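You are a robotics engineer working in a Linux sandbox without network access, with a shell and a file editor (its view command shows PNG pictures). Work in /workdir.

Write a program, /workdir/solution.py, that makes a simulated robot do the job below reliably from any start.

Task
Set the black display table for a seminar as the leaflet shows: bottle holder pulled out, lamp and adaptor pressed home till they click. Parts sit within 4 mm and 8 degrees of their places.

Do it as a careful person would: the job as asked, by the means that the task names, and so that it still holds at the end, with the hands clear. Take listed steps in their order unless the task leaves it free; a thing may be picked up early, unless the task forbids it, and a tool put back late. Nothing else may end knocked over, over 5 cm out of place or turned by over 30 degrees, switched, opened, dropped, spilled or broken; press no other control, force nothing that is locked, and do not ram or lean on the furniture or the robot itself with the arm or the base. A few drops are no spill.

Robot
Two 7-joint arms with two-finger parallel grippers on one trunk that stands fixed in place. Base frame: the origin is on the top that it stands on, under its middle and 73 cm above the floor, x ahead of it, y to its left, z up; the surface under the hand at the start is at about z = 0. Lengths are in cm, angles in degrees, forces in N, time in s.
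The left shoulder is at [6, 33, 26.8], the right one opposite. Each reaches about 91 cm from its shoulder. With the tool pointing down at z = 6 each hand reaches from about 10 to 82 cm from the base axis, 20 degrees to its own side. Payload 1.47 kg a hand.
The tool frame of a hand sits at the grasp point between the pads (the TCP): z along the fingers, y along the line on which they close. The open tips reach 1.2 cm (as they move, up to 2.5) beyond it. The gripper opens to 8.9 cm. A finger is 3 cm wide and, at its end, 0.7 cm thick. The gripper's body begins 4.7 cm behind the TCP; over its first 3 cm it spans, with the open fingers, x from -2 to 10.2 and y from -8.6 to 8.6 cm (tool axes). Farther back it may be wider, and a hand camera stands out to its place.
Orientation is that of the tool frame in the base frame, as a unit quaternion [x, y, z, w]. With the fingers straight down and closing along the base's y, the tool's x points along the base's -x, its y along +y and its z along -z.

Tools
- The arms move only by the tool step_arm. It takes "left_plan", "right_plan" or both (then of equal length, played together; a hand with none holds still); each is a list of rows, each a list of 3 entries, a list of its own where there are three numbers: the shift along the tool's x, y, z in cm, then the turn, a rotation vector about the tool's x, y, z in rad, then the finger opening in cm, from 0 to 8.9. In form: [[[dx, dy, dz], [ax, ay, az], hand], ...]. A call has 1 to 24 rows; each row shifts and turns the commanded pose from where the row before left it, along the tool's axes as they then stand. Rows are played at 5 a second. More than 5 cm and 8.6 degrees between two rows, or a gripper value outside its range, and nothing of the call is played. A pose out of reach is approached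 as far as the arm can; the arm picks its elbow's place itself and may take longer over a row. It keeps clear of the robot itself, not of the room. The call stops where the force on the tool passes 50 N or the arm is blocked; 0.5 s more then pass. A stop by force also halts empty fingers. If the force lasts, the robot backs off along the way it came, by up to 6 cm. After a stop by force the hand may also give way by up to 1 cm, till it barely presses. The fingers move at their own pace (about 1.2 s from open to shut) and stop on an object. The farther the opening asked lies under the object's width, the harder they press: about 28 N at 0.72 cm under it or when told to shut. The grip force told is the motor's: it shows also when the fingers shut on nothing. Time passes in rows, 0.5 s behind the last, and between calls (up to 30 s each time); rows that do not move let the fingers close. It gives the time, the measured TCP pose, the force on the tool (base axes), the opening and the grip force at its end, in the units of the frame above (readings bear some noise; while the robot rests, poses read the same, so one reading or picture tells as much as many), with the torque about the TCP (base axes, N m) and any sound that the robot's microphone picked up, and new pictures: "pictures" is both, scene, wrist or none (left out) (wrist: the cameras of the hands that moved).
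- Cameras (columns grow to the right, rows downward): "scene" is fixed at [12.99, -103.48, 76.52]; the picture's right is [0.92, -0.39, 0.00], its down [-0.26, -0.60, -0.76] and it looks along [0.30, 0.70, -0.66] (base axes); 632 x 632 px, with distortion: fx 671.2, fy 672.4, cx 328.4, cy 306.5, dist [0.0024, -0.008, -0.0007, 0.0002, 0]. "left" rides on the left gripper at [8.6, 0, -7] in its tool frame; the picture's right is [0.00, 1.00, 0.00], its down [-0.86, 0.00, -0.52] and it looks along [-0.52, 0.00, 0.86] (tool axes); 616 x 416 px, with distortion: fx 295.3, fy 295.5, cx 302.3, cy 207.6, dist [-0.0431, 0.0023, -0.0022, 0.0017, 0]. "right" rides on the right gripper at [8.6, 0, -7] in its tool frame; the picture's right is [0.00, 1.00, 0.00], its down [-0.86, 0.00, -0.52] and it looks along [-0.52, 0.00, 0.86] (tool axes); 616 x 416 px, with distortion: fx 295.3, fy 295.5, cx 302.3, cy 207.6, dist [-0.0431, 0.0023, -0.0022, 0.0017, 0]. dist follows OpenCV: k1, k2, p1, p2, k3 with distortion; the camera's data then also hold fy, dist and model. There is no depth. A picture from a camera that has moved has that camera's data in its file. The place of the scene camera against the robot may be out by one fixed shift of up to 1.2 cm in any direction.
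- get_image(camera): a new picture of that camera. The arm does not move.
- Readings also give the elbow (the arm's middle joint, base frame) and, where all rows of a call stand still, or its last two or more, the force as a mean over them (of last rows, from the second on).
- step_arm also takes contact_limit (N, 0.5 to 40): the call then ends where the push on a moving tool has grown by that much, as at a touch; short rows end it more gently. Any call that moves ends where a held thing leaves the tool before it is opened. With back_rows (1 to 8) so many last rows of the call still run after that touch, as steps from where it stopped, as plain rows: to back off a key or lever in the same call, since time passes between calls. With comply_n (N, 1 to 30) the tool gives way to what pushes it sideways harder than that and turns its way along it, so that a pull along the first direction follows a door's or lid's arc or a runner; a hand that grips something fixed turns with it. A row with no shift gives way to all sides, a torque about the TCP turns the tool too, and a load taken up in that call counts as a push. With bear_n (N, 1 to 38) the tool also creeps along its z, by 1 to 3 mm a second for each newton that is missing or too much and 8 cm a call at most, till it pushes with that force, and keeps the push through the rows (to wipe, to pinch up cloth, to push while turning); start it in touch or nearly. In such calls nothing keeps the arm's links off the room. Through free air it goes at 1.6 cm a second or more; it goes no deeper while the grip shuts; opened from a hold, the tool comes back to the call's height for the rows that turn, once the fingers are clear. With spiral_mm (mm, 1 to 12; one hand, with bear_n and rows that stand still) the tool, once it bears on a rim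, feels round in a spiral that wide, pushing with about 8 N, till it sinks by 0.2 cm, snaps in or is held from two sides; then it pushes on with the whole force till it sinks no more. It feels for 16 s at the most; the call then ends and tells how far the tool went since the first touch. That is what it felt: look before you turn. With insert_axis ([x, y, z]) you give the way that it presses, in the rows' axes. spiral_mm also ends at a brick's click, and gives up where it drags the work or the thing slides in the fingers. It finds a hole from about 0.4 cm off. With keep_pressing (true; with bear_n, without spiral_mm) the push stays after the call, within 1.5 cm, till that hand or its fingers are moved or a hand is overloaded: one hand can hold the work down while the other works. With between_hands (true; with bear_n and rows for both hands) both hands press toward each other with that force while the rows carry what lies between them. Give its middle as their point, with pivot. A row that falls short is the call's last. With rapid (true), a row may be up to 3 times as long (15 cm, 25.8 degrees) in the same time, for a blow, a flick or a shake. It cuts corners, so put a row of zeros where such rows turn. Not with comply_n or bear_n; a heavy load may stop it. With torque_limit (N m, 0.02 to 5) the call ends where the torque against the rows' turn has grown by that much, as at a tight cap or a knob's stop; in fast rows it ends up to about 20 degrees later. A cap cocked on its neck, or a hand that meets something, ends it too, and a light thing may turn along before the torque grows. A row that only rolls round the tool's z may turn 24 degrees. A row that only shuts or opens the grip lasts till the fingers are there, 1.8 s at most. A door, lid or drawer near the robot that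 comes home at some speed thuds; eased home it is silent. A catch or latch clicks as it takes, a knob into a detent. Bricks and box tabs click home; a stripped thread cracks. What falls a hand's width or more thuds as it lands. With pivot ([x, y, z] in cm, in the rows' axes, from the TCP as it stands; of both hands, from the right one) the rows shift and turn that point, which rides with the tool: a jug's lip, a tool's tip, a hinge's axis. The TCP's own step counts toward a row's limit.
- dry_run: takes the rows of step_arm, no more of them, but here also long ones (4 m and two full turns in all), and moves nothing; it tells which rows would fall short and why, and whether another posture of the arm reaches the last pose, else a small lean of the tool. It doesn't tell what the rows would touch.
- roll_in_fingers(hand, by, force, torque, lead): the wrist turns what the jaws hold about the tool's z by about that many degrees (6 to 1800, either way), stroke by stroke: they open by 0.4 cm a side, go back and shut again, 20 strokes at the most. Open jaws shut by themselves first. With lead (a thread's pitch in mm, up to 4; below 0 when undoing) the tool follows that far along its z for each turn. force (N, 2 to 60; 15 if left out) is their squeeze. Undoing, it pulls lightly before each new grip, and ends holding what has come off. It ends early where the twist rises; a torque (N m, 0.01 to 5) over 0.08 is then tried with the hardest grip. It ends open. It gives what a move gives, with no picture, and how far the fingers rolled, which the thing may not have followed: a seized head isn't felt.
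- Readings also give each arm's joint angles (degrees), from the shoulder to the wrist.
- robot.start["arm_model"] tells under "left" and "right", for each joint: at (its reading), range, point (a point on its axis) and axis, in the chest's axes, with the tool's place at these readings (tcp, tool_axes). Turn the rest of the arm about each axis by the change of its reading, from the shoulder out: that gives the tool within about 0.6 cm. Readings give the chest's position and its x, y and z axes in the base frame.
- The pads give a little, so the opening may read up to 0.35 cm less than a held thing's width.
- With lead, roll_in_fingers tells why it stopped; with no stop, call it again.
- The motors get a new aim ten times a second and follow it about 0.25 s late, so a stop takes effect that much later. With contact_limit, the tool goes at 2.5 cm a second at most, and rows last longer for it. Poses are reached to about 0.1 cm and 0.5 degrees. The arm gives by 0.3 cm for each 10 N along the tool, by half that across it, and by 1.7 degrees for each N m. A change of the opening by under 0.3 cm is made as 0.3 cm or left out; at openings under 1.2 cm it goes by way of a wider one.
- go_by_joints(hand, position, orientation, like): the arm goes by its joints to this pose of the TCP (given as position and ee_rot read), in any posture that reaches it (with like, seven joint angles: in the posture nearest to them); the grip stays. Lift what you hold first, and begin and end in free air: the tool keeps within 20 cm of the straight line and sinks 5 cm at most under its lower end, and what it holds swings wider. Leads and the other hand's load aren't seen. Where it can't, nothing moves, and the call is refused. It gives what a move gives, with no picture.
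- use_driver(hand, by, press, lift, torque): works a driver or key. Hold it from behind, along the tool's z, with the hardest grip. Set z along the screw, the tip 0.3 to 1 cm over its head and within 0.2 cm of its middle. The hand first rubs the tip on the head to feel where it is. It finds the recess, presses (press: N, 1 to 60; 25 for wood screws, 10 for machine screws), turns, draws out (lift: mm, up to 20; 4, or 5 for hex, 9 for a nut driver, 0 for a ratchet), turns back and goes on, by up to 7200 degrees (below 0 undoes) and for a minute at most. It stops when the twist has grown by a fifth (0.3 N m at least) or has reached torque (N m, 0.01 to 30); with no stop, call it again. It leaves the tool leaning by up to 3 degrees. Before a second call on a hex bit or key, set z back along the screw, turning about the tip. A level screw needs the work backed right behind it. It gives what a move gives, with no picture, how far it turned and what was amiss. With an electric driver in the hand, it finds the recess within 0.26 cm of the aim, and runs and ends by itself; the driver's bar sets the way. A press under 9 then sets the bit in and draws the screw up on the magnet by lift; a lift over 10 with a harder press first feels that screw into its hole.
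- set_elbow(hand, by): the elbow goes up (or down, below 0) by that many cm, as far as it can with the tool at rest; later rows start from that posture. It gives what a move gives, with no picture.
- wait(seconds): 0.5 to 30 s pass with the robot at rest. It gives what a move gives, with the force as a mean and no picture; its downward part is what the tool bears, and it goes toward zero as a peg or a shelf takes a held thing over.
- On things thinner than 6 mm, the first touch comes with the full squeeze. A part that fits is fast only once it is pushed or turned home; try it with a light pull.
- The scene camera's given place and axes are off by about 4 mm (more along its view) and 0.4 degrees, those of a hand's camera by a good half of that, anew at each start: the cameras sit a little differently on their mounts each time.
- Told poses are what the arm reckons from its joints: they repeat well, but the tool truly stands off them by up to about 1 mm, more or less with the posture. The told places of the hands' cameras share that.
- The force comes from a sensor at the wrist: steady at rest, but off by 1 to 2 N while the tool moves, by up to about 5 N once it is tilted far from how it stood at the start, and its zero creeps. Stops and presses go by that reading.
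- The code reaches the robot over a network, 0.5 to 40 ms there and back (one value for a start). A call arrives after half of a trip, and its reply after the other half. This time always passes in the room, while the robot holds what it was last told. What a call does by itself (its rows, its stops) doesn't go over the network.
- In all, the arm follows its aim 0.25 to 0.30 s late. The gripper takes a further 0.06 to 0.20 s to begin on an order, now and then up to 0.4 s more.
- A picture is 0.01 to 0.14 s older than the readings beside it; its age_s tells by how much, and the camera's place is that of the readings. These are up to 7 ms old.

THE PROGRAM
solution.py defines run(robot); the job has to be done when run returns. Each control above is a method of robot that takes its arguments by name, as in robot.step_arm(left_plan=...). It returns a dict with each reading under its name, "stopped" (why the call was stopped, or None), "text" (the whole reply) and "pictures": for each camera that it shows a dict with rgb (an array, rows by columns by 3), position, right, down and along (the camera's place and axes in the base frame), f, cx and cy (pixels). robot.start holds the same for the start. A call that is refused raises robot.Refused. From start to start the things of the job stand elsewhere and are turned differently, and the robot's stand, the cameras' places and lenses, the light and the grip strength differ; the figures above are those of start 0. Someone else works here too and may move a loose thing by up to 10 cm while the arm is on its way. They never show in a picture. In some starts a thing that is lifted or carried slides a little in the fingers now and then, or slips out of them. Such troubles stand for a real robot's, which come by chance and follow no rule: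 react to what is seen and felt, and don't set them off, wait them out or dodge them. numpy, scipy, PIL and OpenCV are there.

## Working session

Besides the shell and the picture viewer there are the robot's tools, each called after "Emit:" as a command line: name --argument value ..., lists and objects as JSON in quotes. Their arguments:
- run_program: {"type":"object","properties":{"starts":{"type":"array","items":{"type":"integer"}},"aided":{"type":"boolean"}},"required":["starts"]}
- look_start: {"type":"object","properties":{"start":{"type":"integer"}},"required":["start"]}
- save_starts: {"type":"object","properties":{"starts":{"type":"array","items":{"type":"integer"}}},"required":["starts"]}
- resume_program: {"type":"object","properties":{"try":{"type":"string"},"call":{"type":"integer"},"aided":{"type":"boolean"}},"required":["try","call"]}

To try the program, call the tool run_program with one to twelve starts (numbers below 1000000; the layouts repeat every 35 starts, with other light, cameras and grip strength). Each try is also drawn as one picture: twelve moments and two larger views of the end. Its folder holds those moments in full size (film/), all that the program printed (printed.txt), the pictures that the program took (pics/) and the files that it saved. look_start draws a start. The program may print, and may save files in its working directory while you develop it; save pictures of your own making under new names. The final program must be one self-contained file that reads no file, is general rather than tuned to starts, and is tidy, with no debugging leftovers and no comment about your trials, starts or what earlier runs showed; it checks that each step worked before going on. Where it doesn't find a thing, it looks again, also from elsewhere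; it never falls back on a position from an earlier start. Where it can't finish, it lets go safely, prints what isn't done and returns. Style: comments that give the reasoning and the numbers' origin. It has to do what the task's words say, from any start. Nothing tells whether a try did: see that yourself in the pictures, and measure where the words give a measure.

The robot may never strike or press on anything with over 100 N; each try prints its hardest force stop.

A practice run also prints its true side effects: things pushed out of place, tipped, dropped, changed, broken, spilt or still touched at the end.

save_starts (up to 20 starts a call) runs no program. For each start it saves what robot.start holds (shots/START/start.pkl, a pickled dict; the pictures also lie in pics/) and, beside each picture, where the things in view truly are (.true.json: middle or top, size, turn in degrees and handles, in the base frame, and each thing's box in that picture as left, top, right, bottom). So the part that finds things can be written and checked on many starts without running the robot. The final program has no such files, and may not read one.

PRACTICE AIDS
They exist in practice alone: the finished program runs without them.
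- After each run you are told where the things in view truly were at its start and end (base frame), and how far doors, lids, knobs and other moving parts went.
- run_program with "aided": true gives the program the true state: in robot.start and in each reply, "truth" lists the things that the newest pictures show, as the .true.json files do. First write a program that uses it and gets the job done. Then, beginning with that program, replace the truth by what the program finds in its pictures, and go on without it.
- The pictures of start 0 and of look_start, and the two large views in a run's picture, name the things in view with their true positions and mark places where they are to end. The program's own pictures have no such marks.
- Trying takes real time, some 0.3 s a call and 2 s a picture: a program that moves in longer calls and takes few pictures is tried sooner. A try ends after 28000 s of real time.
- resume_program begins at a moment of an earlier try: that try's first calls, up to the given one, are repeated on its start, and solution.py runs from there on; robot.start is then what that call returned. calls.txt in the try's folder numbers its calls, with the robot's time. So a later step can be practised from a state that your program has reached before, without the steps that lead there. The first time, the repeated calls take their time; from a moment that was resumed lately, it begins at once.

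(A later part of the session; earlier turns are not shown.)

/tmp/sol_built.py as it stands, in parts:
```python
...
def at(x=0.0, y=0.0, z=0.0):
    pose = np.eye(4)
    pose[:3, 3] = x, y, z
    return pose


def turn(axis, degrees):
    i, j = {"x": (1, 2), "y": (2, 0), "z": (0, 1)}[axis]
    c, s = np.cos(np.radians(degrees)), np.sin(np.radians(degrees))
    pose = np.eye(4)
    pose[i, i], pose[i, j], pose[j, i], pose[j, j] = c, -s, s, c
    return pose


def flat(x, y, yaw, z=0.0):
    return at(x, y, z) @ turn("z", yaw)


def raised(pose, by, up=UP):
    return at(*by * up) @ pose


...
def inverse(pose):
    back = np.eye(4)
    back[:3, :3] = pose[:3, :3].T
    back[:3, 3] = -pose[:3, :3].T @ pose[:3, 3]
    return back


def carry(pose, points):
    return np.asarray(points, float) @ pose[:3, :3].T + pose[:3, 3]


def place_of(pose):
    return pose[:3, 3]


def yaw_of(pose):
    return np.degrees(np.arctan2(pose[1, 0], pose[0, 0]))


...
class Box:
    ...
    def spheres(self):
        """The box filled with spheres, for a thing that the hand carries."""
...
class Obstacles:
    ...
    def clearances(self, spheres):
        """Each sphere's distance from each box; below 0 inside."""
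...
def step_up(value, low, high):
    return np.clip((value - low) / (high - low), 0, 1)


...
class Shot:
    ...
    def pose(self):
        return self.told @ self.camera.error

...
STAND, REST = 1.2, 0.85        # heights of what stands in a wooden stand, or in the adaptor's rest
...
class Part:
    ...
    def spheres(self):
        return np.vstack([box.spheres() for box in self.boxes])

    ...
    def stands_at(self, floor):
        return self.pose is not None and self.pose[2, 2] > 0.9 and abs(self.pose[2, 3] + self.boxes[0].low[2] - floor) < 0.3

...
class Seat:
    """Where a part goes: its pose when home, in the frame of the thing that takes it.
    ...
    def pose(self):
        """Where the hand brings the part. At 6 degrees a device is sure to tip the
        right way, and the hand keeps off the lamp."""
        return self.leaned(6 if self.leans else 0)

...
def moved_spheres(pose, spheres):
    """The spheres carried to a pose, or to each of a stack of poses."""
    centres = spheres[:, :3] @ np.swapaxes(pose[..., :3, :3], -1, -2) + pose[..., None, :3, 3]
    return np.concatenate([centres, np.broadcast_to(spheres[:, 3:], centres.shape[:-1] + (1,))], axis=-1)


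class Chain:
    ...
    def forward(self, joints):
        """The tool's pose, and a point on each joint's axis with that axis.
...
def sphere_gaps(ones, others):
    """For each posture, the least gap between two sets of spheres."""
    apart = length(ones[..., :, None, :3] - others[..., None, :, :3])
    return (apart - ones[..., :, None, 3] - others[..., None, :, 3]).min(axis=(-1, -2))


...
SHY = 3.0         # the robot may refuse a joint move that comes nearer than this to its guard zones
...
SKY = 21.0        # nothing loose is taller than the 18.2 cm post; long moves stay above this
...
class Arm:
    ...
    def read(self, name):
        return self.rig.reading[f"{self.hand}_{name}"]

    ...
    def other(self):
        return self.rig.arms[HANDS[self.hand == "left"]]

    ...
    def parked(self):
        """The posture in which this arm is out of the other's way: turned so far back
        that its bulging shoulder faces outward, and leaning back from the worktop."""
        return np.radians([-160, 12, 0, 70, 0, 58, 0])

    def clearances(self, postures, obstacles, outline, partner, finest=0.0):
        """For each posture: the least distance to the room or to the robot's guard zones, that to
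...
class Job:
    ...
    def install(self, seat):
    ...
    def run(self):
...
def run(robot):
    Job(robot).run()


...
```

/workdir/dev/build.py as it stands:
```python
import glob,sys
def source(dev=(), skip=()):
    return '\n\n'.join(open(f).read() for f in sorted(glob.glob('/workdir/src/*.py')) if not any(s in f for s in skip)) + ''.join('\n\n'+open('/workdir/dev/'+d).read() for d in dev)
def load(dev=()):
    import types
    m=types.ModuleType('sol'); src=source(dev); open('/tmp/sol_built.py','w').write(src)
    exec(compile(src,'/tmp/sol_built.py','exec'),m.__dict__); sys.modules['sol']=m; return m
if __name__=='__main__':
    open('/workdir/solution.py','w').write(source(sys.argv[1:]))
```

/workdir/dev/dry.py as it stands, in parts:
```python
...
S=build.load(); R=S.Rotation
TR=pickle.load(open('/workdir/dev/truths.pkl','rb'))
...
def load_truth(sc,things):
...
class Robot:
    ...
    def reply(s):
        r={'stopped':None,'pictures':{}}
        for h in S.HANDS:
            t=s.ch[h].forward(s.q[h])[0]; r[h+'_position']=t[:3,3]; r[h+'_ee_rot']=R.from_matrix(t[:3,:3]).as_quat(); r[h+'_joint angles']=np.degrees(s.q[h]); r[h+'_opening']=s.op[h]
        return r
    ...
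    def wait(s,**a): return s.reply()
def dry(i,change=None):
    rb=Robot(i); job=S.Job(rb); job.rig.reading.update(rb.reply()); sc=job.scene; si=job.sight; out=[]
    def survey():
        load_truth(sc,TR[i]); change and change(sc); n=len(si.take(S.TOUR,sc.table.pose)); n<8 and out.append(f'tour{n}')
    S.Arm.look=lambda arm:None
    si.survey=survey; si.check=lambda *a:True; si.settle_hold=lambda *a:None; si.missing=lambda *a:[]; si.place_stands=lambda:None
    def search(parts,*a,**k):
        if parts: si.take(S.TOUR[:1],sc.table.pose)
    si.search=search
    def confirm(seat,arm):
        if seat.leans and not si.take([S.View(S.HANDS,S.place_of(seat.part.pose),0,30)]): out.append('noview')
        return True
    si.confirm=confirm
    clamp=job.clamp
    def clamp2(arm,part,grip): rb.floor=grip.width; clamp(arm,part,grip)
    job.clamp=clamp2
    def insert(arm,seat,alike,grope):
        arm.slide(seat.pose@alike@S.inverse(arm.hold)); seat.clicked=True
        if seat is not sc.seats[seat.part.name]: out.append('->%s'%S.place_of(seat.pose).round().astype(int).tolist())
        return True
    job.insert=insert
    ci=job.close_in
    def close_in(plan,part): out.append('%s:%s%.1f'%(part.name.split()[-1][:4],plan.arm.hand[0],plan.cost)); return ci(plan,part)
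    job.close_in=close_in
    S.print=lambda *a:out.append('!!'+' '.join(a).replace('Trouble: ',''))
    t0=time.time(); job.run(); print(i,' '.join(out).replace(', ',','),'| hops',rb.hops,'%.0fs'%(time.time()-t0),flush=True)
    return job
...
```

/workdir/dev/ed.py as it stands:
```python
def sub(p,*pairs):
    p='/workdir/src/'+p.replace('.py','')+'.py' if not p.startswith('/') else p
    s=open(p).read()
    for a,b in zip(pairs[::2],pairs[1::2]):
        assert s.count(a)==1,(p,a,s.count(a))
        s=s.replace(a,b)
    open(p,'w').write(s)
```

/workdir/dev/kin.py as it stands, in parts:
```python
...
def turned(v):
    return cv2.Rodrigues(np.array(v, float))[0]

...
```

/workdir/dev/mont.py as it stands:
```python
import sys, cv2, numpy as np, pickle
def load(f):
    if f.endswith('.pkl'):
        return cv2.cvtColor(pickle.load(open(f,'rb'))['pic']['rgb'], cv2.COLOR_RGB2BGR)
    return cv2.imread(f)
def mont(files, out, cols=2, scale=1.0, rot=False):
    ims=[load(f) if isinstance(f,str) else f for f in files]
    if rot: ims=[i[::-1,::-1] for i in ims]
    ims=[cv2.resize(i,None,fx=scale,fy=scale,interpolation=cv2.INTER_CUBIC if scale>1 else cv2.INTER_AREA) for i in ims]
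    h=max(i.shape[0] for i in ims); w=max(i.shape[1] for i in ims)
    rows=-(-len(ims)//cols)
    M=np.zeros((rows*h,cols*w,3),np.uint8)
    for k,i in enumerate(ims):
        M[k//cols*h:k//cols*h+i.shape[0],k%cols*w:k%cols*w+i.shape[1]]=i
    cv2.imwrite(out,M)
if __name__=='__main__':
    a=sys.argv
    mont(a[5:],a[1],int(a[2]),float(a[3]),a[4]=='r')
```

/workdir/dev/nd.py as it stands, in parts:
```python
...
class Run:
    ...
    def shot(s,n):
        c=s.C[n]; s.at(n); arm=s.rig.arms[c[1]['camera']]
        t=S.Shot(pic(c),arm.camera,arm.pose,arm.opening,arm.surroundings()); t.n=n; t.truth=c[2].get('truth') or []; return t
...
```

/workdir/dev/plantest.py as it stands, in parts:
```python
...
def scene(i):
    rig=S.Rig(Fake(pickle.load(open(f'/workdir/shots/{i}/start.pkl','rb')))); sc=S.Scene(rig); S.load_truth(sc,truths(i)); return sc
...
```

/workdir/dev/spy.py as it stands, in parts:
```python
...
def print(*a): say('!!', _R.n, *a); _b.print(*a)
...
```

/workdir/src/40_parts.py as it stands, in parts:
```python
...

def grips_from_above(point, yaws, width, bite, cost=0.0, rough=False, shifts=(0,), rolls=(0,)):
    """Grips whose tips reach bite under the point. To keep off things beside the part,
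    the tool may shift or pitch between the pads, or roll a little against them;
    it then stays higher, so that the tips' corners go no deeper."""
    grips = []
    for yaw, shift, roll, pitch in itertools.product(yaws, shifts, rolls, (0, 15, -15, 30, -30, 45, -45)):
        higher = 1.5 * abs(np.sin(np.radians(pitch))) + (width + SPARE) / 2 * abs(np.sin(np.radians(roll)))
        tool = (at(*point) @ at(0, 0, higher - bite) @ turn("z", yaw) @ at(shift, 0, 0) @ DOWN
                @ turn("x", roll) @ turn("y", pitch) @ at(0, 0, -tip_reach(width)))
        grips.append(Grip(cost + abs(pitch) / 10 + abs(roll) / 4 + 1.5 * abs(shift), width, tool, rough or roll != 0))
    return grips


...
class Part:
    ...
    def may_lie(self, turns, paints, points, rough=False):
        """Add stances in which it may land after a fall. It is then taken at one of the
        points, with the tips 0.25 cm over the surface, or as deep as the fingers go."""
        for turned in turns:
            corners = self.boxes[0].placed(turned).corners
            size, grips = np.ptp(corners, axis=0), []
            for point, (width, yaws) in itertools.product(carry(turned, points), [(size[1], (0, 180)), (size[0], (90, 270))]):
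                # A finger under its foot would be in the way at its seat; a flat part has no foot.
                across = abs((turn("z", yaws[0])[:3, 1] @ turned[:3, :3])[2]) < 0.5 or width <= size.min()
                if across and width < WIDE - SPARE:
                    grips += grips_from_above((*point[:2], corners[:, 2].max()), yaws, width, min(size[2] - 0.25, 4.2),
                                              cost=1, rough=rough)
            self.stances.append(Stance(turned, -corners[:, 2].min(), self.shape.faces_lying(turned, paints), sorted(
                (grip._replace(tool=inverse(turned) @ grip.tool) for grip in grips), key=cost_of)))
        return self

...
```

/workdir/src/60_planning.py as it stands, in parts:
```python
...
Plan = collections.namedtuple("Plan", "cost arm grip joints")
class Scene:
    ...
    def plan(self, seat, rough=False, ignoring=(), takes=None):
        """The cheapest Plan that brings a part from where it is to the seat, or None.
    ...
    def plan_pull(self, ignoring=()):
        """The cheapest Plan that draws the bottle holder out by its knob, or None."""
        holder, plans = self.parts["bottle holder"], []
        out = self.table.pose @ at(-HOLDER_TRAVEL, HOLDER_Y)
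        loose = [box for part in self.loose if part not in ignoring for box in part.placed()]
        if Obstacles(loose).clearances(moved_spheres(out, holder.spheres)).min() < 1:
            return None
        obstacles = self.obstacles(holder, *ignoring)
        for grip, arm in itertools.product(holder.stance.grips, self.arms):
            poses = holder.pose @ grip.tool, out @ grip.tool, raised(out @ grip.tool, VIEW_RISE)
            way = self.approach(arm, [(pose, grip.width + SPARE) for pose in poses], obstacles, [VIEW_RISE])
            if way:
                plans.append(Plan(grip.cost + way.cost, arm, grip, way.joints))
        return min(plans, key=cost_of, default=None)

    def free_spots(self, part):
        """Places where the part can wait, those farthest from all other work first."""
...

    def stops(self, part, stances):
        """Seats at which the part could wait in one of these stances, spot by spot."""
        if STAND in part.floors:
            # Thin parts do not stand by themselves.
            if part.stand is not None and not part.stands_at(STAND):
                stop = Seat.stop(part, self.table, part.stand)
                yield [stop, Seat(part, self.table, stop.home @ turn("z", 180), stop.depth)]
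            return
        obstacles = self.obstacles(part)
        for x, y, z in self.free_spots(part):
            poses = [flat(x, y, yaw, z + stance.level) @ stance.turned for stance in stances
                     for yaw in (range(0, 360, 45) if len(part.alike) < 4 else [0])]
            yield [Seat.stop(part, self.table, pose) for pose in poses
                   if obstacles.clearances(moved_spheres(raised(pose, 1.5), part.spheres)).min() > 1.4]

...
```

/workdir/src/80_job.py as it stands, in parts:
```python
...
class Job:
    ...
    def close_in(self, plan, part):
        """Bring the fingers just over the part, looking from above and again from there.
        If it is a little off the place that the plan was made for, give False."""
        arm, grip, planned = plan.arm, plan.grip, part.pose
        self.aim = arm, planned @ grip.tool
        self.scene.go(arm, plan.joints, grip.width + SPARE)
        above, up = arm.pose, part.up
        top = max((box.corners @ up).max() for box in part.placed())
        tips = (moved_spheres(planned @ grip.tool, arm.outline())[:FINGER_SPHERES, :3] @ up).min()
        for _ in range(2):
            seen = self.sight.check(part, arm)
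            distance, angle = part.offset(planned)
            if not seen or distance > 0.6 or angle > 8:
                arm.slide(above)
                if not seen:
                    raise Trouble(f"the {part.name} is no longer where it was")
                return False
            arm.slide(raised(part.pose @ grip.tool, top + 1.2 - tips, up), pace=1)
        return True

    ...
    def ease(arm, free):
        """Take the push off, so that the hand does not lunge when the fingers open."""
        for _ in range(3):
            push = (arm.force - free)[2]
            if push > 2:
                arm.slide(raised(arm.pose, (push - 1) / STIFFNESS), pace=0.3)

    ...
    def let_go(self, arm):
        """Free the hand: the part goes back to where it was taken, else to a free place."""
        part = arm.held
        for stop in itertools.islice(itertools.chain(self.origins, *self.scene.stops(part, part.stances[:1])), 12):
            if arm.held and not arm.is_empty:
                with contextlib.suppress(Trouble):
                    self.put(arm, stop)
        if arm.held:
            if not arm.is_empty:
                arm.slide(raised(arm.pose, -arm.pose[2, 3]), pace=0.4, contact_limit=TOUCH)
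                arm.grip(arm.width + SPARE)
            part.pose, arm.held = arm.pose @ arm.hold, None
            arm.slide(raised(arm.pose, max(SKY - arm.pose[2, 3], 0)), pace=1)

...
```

```bash
cd /workdir/dev && python3 - <<'E'
from ed import sub
sub('/workdir/dev/dry.py','''    ci=job.close_in''','''    if not hasattr(S.Arm,'hop0'): S.Arm.hop0=S.Arm.hop
    def hop(arm,joints):
        if arm.held:
            T=arm.chain.forward(np.linspace(arm.joints,joints,8))[0]; sp=S.moved_spheres(T@arm.hold,arm.held.spheres); z=(sp[...,2]-sp[...,3]).min(axis=1).max()
            if out[-1][0]=='^': z=max(z,float(out.pop()[1:]))
            out.append('^%.0f'%z)
        S.Arm.hop0(arm,joints)
    S.Arm.hop=hop
    ci=job.close_in''')
E
export OMP_NUM_THREADS=1 OPENBLAS_NUM_THREADS=1; python3 dry.py 18 32 17 0 > /tmp/o1 & python3 dry.py 1 2 8 10 > /tmp/o2; wait; cat /tmp/o1 /tmp/o2
```

```text
18 bloc:r4.2 ^24 mark:l0.0 ^27 mark:l0.4 ^27 adap:l2.4 ^40 post:r1.5 ^33 head:r11.9 ^33 ->[9,-21,1] head:r5.5 ^25 bott:l0.9 ^25 tabl:r0.6 ^33 phon:r0.3 ^25 | hops 146 60s
32 bloc:r2.1 ^24 mark:r0.0 ^25 mark:l0.4 ^33 adap:l6.1 ^33 ->[19,9,3] adap:r0.2 ^25 post:r0.0 ^33 head:r3.4 ^25 bott:l0.0 ^25 tabl:r0.9 ^33 phon:r0.0 ^25 | hops 148 39s
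17 bloc:l1.2 ^25 mark:l0.5 ^25 mark:l1.3 ^25 adap:r2.7 ^33 post:l0.0 ^33 head:l7.2 ^9 ->[9,-21,1] head:l0.5 ^33 bott:l0.2 ^24 ->[28,20,15] bott:l0.8 ^25 tabl:r0.8 ^33 phon:r1.6 ^33 | hops 157 50s
0 bloc:l2.3 ^24 mark:r0.0 ^26 mark:r0.4 ^27 adap:r0.5 ^25 post:r0.0 ^33 head:r1.4 ^26 bott:l0.0 ^26 tabl:r0.8 ^33 phon:r0.0 ^26 | hops 119 27s
1 bloc:l2.3 ^24 mark:l0.0 ^26 mark:l0.4 ^25 adap:l4.1 ^40 post:r0.0 ^33 head:r5.0 ^25 bott:l0.0 ^9 ->[9,-15,8] bott:l0.0 ^25 tabl:r0.6 ^33 phon:r0.3 ^26 | hops 121 46s
2 bloc:l2.0 ^25 mark:l0.3 ^26 mark:l0.9 ^26 adap:l0.0 ^25 post:l0.0 ^33 head:l1.5 ^33 bott:r0.2 ^33 ->[9,-9,8] bott:l0.0 ^26 tabl:r0.8 ^33 phon:r0.2 ^24 | hops 128 38s
8 bott:r0.0 ^24 ->[33,25,15] bloc:l2.9 ^25 mark:l0.0 ^25 mark:l0.4 ^25 adap:r2.3 ^33 post:l0.0 ^33 head:l0.0 ^25 bott:l0.9 ^25 tabl:r1.5 ^33 phon:r1.2 ^24 | hops 178 48s
10 bloc:r0.2 ^25 mark:l0.4 ^26 mark:l0.8 ^26 adap:r4.2 ^26 post:l0.0 ^33 head:l3.1 ^9 ->[9,-21,1] head:r5.5 ^25 bott:l1.1 ^25 tabl:r1.7 ^33 phon:r0.1 ^24 | hops 165 58s
```

```bash
cd /workdir/dev && python3 - <<'E'
from ed import sub
sub('55_motion','''SKY = 21.0        # nothing loose is taller than the 18.2 cm post; long moves stay above this
''','''SKY = 21.0        # nothing loose is taller than the 18.2 cm post; an empty hand stays above this
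CARRY = 9.0       # a part is carried low, 2 cm over the table's top, so that a fall does little harm
''',
'''        searched through raised and drawn-in copies of both ends; low flight costs extra."""
        outline, partner, chain = self.outline(), self.other.spheres(), self.chain
''','''        searched through raised and drawn-in copies of both ends. Flying too low costs
        extra, and so does carrying a part high."""
        outline, partner, chain = self.outline(), self.other.spheres(), self.chain
        height = CARRY if self.held else SKY
''',
'''            rise = max(SKY + 1 - low, 0)
            for lift, radius in ((rise, None), (rise + 9, None), (rise, 32), (rise + 9, 40), (rise / 2, 28)):
''','''            rise, over = max(height + 1 - low, 0), max(SKY + 1 - low, 0)
            for lift, radius in dict.fromkeys([(rise, None), (over, None), (over + 9, None), (rise, 32), (over, 32),
                                               (over + 9, 40), (over / 2, 28)]):
''',
'''[:max(0, 26 - len(nodes))]''','''[:max(0, 30 - len(nodes))]''',
'''            return (25 + span + 12 * sideways @ step_up(low[1:], SKY, SKY - 3)
                    + 10 * max''','''            wrong = 12 * step_up(low[1:], height, height - 3) + bool(self.held) * np.maximum(low[1:] - height, 0) / 4
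            return (25 + span + sideways @ wrong + 10 * max''',
''' + 10 * max(0, 3 - clear[1:-1].min()) + 15 * max(0, SHY - own[1:-1].min()))''',''' + 25 * max(0, 3.5 - clear[1:-1].min())
                    + 15 * max(0, SHY - own[1:-1].min()))''')
E
grep -n "def step_up" -A4 ../src/*; export OMP_NUM_THREADS=1 OPENBLAS_NUM_THREADS=1; python3 dry.py 18 32 17 0 > /tmp/o1 & python3 dry.py 1 2 8 10 > /tmp/o2; wait; cat /tmp/o1 /tmp/o2
```

```text
../src/30_camera.py:5:def step_up(value, low, high):
../src/30_camera.py-6-    return np.clip((value - low) / (high - low), 0, 1)
../src/30_camera.py-7-
../src/30_camera.py-8-
../src/30_camera.py-9-def paint_map(rgb, paint):
18 bloc:r4.2 ^12 mark:l0.0 ^14 mark:l0.4 ^14 adap:l2.4 ^13 post:r1.5 ^18 head:r11.9 ^25 ->[9,-21,1] head:r5.5 ^25 bott:l0.9 ^10 tabl:r0.6 ^33 phon:r0.3 ^11 | hops 139 77s
32 bloc:r2.1 ^12 mark:r0.0 ^13 mark:l0.4 ^14 adap:l6.1 ^33 ->[19,9,3] adap:r0.2 ^18 post:r0.0 ^18 head:r3.4 ^25 bott:l0.0 ^13 tabl:r0.9 ^33 phon:r0.0 ^12 | hops 145 65s
17 bloc:l1.2 ^12 mark:l0.5 ^13 mark:l1.3 ^13 adap:r2.7 ^33 post:l0.0 ^16 head:l7.2 ^9 ->[9,-21,1] head:l0.5 ^34 bott:l0.2 ^12 ->[28,20,15] bott:l0.8 ^16 tabl:r0.8 ^33 phon:r1.6 ^33 | hops 151 78s
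0 bloc:l2.3 ^24 mark:r0.0 ^14 mark:r0.4 ^14 adap:r0.5 ^18 post:r0.0 ^18 head:r1.4 ^25 bott:l0.0 ^13 tabl:r0.8 ^33 phon:r0.0 ^12 | hops 115 42s
1 bloc:l2.3 ^24 mark:l0.0 ^13 mark:l0.4 ^13 adap:l4.1 ^33 post:r0.0 ^18 head:r5.0 ^25 bott:l0.0 ^12 ->[9,-15,8] bott:l0.0 ^13 tabl:r0.6 ^33 phon:r0.3 ^13 | hops 118 62s
2 bloc:l2.0 ^12 mark:l0.3 ^14 mark:l0.9 ^13 adap:l0.0 ^13 post:l0.0 ^18 head:l1.5 ^34 bott:r0.2 ^18 ->[9,-9,8] bott:l0.0 ^13 tabl:r0.8 ^33 phon:r0.2 ^12 | hops 119 60s
8 bott:r0.0 ^13 ->[33,25,15] bloc:l2.9 ^12 mark:l0.0 ^13 mark:l0.4 ^13 adap:r2.3 ^19 post:l0.0 ^19 head:l0.0 ^25 bott:l0.9 ^16 tabl:r1.5 ^33 phon:r1.2 ^12 | hops 170 70s
10 bloc:r0.2 ^12 mark:l0.4 ^14 mark:l0.8 ^13 adap:r4.2 ^14 post:l0.0 ^18 head:l3.1 ^9 ->[9,-21,1] head:r5.5 ^25 bott:l1.1 ^13 tabl:r1.7 ^33 phon:r0.1 ^12 | hops 162 83s
```

```bash
cd /workdir/dev && python3 - <<'E'
from ed import sub
s=open('/workdir/src/60_planning.py').read()
i=s.index('    def stops(self, part, stances):')
s=s[:i]+'''    def stops(self, part, stance):
        """Seats at which the part could wait in this stance, spot by spot."""
        upright = stance is part.stances[0]
        if upright and STAND in part.floors:
            # Thin parts do not stand by themselves.
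            if part.stand is not None and not part.stands_at(STAND):
                stop = Seat.stop(part, self.table, part.stand)
                yield [stop, Seat(part, self.table, stop.home @ turn("z", 180), stop.depth)]
            return
        obstacles = self.obstacles(part)
        for x, y, z in self.free_spots(part):
            poses = [flat(x, y, yaw, z + stance.level) @ stance.turned
                     for yaw in range(0, 360 // len(part.alike) if upright else 360, 45)]
            yield [Seat.stop(part, self.table, pose) for pose in poses
                   if obstacles.clearances(moved_spheres(raised(pose, 1.5), part.spheres)).min() > 1.4]

    def best_stop(self, part, stance, onward):
        """The cheapest of the first few stops that the part can be brought to, and for which
        onward() then gives a Plan. Gives the cost of both moves and the stop, or None."""
        here, takes, best, tried = part.pose, {}, None, 0
        for stops in self.stops(part, stance):
            for stop in stops:
                first = self.plan(stop, rough=True, takes=takes)
                if not first or (best and first.cost >= best[0]):
                    continue
                part.pose = stop.pose
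                second = onward()
                part.pose, tried = here, tried + 1
                if second and (not best or first.cost + second.cost < best[0]):
                    best = first.cost + second.cost, stop
            if tried >= (3 if best else 16) or (takes and not any(takes.values())):
                break
        return best

    def detour(self, seat):
        """The best_stop that brings the seat's part nearer to being fitted. It is stood up
        if that can be done. Else it is laid on its side, where there is room to do so."""
        part = seat.part

        def plan_to_stand():
            takes = {}
            stops = itertools.islice(itertools.chain(*self.stops(part, part.stances[0])), 12)
            return next(filter(None, (self.plan(stop, True, takes=takes) for stop in stops)), None) or self.plan(seat)

        best = self.best_stop(part, part.stances[0], lambda: self.plan(seat))
        if part.stance is not part.stances[0]:
            for stance in part.stances[1:]:
                if not best and abs(stance.turned[2, 2]) < 0.5 and stance.level < 3.5:
                    best = self.best_stop(part, stance, plan_to_stand)
        return best
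'''
open('/workdir/src/60_planning.py','w').write(s)
sub('80_job','*self.scene.stops(part, part.stances[:1])','*self.scene.stops(part, part.stances[0])',
 '''        for _ in range(2):
            stop = (plan''','''        for _ in range(3):
            stop = (plan''')
sub('40_parts','def grips_from_above(point, yaws, width, bite, cost=0.0, rough=False, shifts=(0,), rolls=(0,)):',
 'def grips_from_above(point, yaws, width, bite, cost=0.0, rough=False, shifts=(0,), rolls=(0,), lean=45):',
 'itertools.product(yaws, shifts, rolls, (0, 15, -15, 30, -30, 45, -45))','itertools.product(yaws, shifts, rolls, range(-lean, lean + 1, 15))',
 'cost=1, rough=rough)','cost=1, rough=rough, lean=60)')
E
cat > fall.py <<'E'
"""fall.py part n seed : dry recovery from made-up fallen poses"""
from dry import *
import dry as D
name=sys.argv[1]; N=int(sys.argv[2]); seed=int(sys.argv[3]) if len(sys.argv)>3 else 0
only=[int(a) for a in sys.argv[4:]]
for k in range(seed,seed+N):
    rng=np.random.default_rng(k); i=int(rng.choice([j for j in range(35) if j!=20]))
    rb=Robot(i); job=S.Job(rb); job.rig.reading.update(rb.reply()); sc=job.scene; out=[]
    try: load_truth(sc,TR[i])
    except KeyError: continue
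    D.stub(job,rb,out)
    for h in S.HANDS: rb.q[h]=job.rig.arms[h].parked.copy()
    job.rig.reading.update(rb.reply())
    for n,seat in sc.seats.items():
        if seat.base.name=='bottle holder': seat.base.pose=sc.table.pose@S.at(-S.HOLDER_TRAVEL,S.HOLDER_Y)
        if n==name: break
        seat.part.pose=seat.rest; seat.clicked=True
    part=seat.part; src=S.place_of(part.pose).copy(); dst=S.place_of(seat.pose)
    if S.STAND in part.floors: part.stand=part.pose
    ob=sc.obstacles(part); body=np.vstack([S.MAST]+[a.spheres()[:5] for a in sc.arms])
    cands=[j for j,s in enumerate(part.stances) if s.level<3.5 and (not only or j in only)]
    while True:
        j=int(rng.choice(cands)); st=part.stances[j]; u=rng.choice([0,rng.random()]); xy=(src+(dst-src)*u)[:2]+rng.normal(0,7,2)
        loc=S.carry(S.inverse(sc.table.pose),[*xy,0]); z=S.TOP if loc[0]>1 and abs(loc[1])<26 else 0
        P=S.flat(*xy,rng.uniform(0,360),z+st.level)@st.turned; sp=S.moved_spheres(P,part.spheres)
        if xy[0]>0 and ob.clearances(sp).min()>-0.02 and S.sphere_gaps(sp,body)>0: break
    part.pose=P; t0=time.time()
    try: job.install(seat); ok='OK'
    except S.Trouble as e: ok='FAIL '+str(e)
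    print(k,'L%d'%i,'st',j,'base',S.place_of(P).round().astype(int).tolist(),'tab',loc[:2].round().astype(int).tolist(),'yaw',round(S.yaw_of(P)),'|',' '.join(o for o in out if o[0]!='^').replace(', ',','),ok[:40],'%.0fs'%(time.time()-t0),flush=True)
E
python3 - <<'E'
s=open('/workdir/dev/dry.py').read()
a=s.index("    S.Arm.look=lambda"); b=s.index("    t0=time.time(); job.run()")
body=s[a:b].replace("si.survey=survey; ","")
s=s[:a]+"    si.survey=survey; stub(job,rb,out)\n"+s[b:]
s=s.replace("def dry(i,change=None):","def stub(job,rb,out):\n    sc=job.scene; si=job.sight\n"+body+"def dry(i,change=None):")
open('/workdir/dev/dry.py','w').write(s)
E
export OMP_NUM_THREADS=1 OPENBLAS_NUM_THREADS=1; timeout 560 python3 fall.py "pen block" 14 0 1 2 3 > /tmp/o1 2>&1 & timeout 560 python3 fall.py "first marker" 14 > /tmp/o2 2>&1; wait; cat /tmp/o1 /tmp/o2
```

```text
0 L29 st 2 base [12, -10, 3] tab [-13, -13] yaw -31 | bloc:l4.4 ->[33,22,9] bloc:r0.2 OK 15s
1 L16 st 1 base [29, 2, 2] tab [-1, 4] yaw -89 | bloc:r5.1 ->[38,17,9] bloc:l0.2 OK 11s
2 L29 st 1 base [9, 0, 2] tab [-16, -3] yaw -132 |  FAIL no hand gets at the pen block 11s
3 L28 st 1 base [20, 3, 2] tab [-10, 5] yaw 156 | bloc:l4.7 OK 5s
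4 L25 st 3 base [35, 2, 9] tab [5, 4] yaw 136 | bloc:l6.2 ->[38,17,8] bloc:l6.7 OK 75s
5 L23 st 3 base [13, 3, 2] tab [-17, 25] yaw 138 | bloc:r6.4 ->[9,15,2] bloc:r5.5 OK 51s
6 L15 st 2 base [20, 5, 3] tab [-10, 7] yaw 119 | bloc:r4.2 OK 7s
7 L33 st 2 base [27, -28, 10] tab [2, 4] yaw -46 | bloc:r4.2 OK 2s
8 L25 st 1 base [27, 33, 2] tab [-3, 35] yaw 87 | bloc:r5.4 ->[35,17,9] bloc:l0.2 OK 18s
9 L14 st 3 base [26, 14, 2] tab [-4, 16] yaw -30 |  FAIL no hand gets at the pen block 2s
10 L27 st 3 base [26, -6, 9] tab [1, 1] yaw 49 | bloc:r5.6 ->[33,15,8] bloc:l4.6 OK 37s
11 L4 st 1 base [7, -8, 2] tab [-23, -6] yaw -76 |  FAIL no hand gets at the pen block 12s
12 L21 st 1 base [30, 24, 2] tab [5, 41] yaw 83 |  FAIL no hand gets at the pen block 1s
13 L31 st 3 base [26, 31, 2] tab [-4, 33] yaw -19 | bloc:l6.9 ->[35,13,8] bloc:l4.8 OK 31s
0 L29 st 1 base [33, 27, 7] tab [9, 24] yaw -67 | mark:l4.5 OK 7s
1 L16 st 1 base [42, -4, 7] tab [12, -2] yaw 112 | mark:l6.0 ->[38,20,7] mark:r3.5 OK 18s
2 L29 st 1 base [24, 15, 1] tab [-1, 12] yaw -144 |  FAIL no hand gets at the first marker 0s
3 L28 st 1 base [39, 23, 7] tab [9, 25] yaw -122 | mark:r4.3 OK 3s
4 L25 st 1 base [42, 9, 7] tab [12, 11] yaw -164 | mark:l3.5 OK 3s
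5 L23 st 1 base [32, 3, 7] tab [2, 25] yaw 0 | mark:l3.6 OK 5s
6 L15 st 1 base [52, 27, 1] tab [22, 29] yaw -54 |  FAIL no hand gets at the first marker 0s
7 L33 st 1 base [33, -30, 7] tab [8, 1] yaw 108 |  FAIL no hand gets at the first marker 0s
8 L25 st 1 base [32, 28, 1] tab [2, 30] yaw -47 |  FAIL no hand gets at the first marker 0s
9 L14 st 1 base [32, 29, 1] tab [2, 31] yaw -102 | bott:l2.0 ->[14,-3,8] mark:r1.0 OK 26s
10 L27 st 1 base [33, 22, 1] tab [9, 29] yaw -175 |  FAIL no hand gets at the first marker 0s
11 L4 st 1 base [41, 23, 7] tab [12, 25] yaw 53 | mark:l4.0 ->[14,-3,1] mark:r1.4 OK 16s
12 L21 st 1 base [30, 7, 7] tab [6, 24] yaw -51 | mark:l3.5 OK 5s
13 L31 st 1 base [38, 20, 7] tab [8, 22] yaw 158 | mark:l3.3 OK 3s
```

```bash
cd /workdir/dev && cat t21.py; grep -n "rest\|confirm" ../runs/018_start80/log.txt | cut -c1-60 | head -30; python3 - <<'E'
from nd import *
R=Run('018_start80')
print(R.pics[:12])
ims=[R.shot(n).raw[...,::-1] for n in [R.pics[2],R.pics[6],R.pics[5],R.pics[9]]]
mont([(255*(i/255.)**.7).astype(np.uint8) for i in ims],'/workdir/v/a.png',2,1.2)
E
```

```text
from nd import *
R=Run(sys.argv[1]); n0,n1=map(int,sys.argv[2:4])
mont([cv2.putText(cv2.resize(bgr(R.C[n]),None,fx=.7,fy=.7),str(n),(3,15),0,.5,(0,0,255),1) for n in R.pics if n0<=n<=n1],'/workdir/v/a.png',4)
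13:  78 locate adaptor rest 10 ([-5.8, -5.6, 1.2], 'up', [0.
18:  93 rest 0.71/97 moved [0.05, 0.01, 0.0] ang 0.0 err [0.
27:  111 confirm pen block True 1.00/116 off 0.07 2.1 err [-
32:  133 rest 0.79/75 moved [-0.05, -0.01, -0.0] ang 0.0 err
41:  151 confirm first marker True 0.91/69 off 0.11 2.1 err 
46:  162 rest 0.83/69 moved [-0.04, -0.02, 0.0] ang 0.0 err 
57:  184 confirm second marker True 0.80/65 off 0.15 2.4 err
62:  209 rest 0.76/53 moved [-0.02, 0.03, -0.01] ang 0.0 err
74:  240 confirm adaptor True 1.00/206 off 0.21 0.5 err [-0.
79:  262 rest 1.00/84 moved [-0.08, -0.0, 0.0] ang 0.0 err [
87:  292 confirm lamp post True 1.00/268 off 0.06 0.6 err [-
93:  306 rest 1.00/31 moved [0.0, -0.01, 0.0] ang 0.0 err [-
108:  328 confirm lamp head True 1.00/154 off 0.04 2.2 err [
113:  340 rest 0.80/71 moved [0.0, 0.11, 0.0] ang 0.0 err [0
126:  373 confirm lamp head True 1.00/31 off 0.24 1.7 err [-
134:  420 rest 0.81/151 moved [-0.06, -0.01, -0.0] ang 0.0 e
141:  436 confirm bottle True 1.00/8 off 0.11 0.6 err [0.1, 
146:  458 rest 1.00/33 moved [0.0, -0.02, -0.0] ang 0.0 err 
151:  477 confirm tablet True 1.00/213 off 0.16 1.2 err [0.0
156:  490 rest 0.95/122 moved [-0.0, 0.05, -0.0] ang 0.0 err
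161:  508 confirm phone True 0.96/195 off 0.22 1.5 err [-0.1
[10, 22, 25, 28, 31, 34, 45, 48, 51, 54, 58, 70]
```

View /workdir/v/a.png

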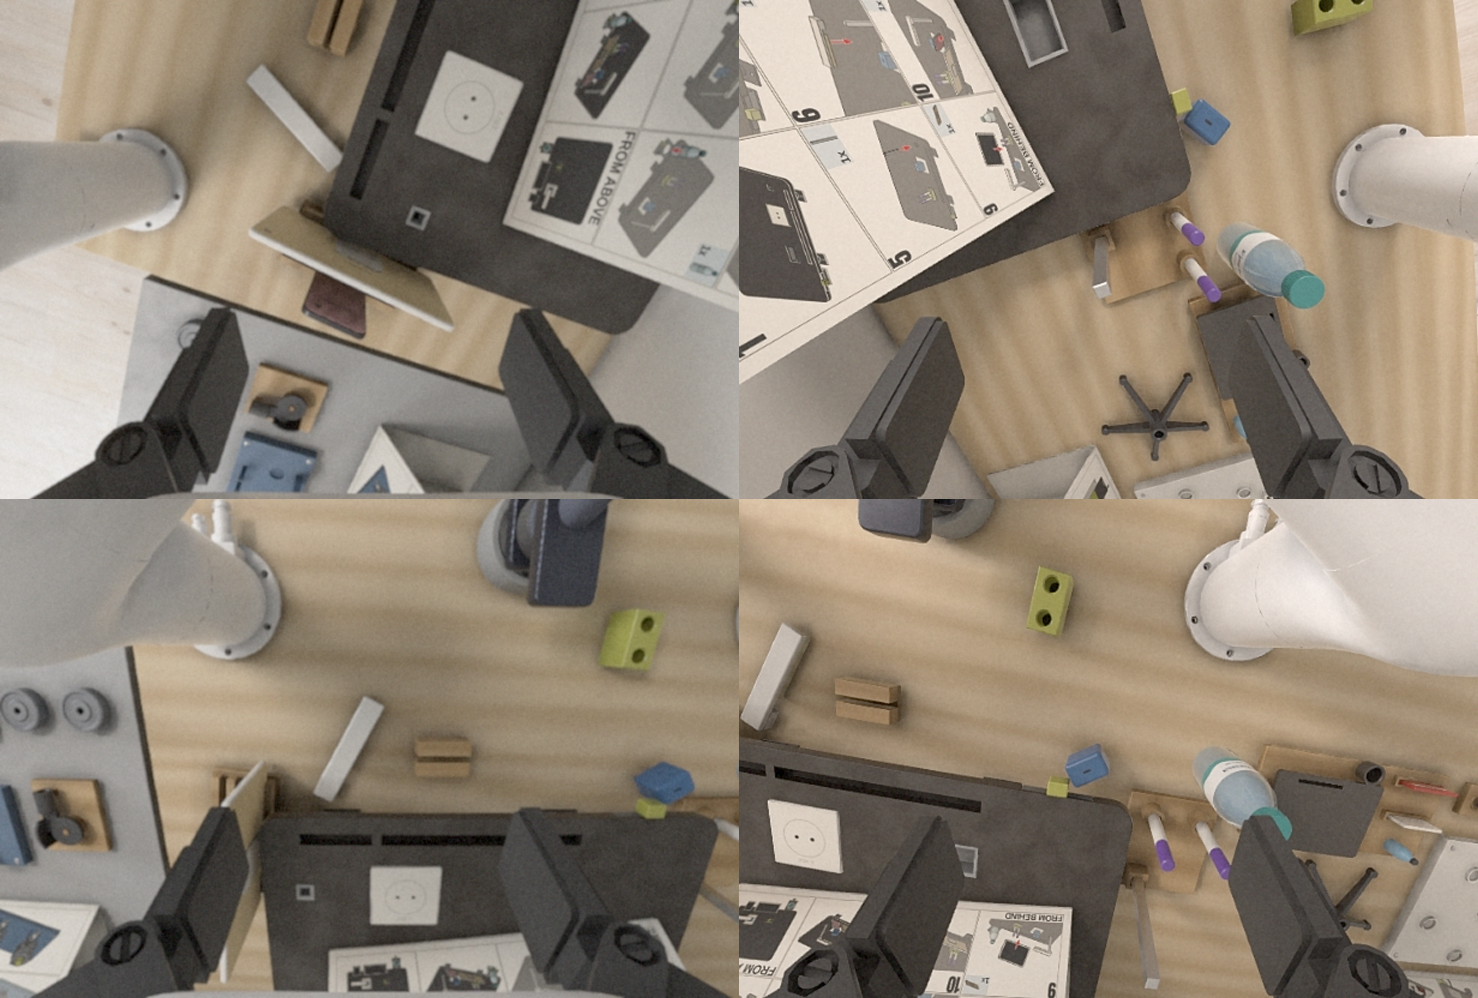

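```bash
cd /workdir/dev && python3 - <<'E'
from dry import *
np.set_printoptions(precision=2,suppress=True)
for i in (0,2,5,8,10,17,18):
    rb=Robot(i); job=S.Job(rb); sc=job.scene; load_truth(sc,TR[i]); P=sc.parts
    b=S.inverse(P['marker board'].pose); d=S.inverse(P['device block'].pose)
    print(i,[S.place_of(b@P[n].pose) for n in ('first marker','second marker','lamp post')],[S.place_of(d@P[n].pose) for n in ('tablet','phone')])
print([t for t in TR[0] if t['name'] in('marker board','device block')][:2])
print(sorted({t['name'] for i in range(35) for t in TR[i]}))
E
python3 - <<'E'
from nd import *
R=Run('018_start80')
ims=[R.shot(n).raw[...,::-1] for n in R.pics if 240<n<265 or 470<n<492]
print(len(ims))
mont([(255*(i/255.)**.7).astype(np.uint8) for i in ims[:8]],'/workdir/v/a.png',3,.8)
E
```

```text
0 [array([ 2.83, -4.71,  5.3 ]), array([-3.22, -4.74,  5.3 ]), array([3.02, 4.5 , 7.9 ])] [array([-2.43,  0.02,  6.6 ]), array([ 2.33, -0.04,  6.7 ])]
2 [array([ 2.88, -4.65,  5.3 ]), array([-3.12, -4.76,  5.3 ]), array([3.02, 4.55, 7.9 ])] [array([-2.4 ,  0.08,  6.6 ]), array([2.3 , 0.02, 6.7 ])]
5 [array([ 2.83, -4.72,  5.3 ]), array([-3.14, -4.79,  5.3 ]), array([2.99, 4.46, 7.9 ])] [array([-2.43,  0.06,  6.6 ]), array([2.32, 0.02, 6.7 ])]
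8 [array([ 2.82, -4.75,  5.3 ]), array([-3.18, -4.75,  5.3 ]), array([3.08, 4.45, 7.9 ])] [array([-2.4 , -0.06,  6.6 ]), array([ 2.3 , -0.04,  6.7 ])]
10 [array([ 2.8, -4.7,  5.3]), array([-3.2, -4.7,  5.3]), array([3. , 4.5, 7.9])] [array([-2.52, -0.01,  6.6 ]), array([ 2.22, -0.03,  6.7 ])]
7Traceback (most recent call last):
  File "<stdin>", line 5, in <module>
  File "/tmp/sol_built.py", line 62, in inverse
    back[:3, :3] = pose[:3, :3].T
                   ~~~~^^^^^^^^
TypeError: 'NoneType' object is not subscriptable
```

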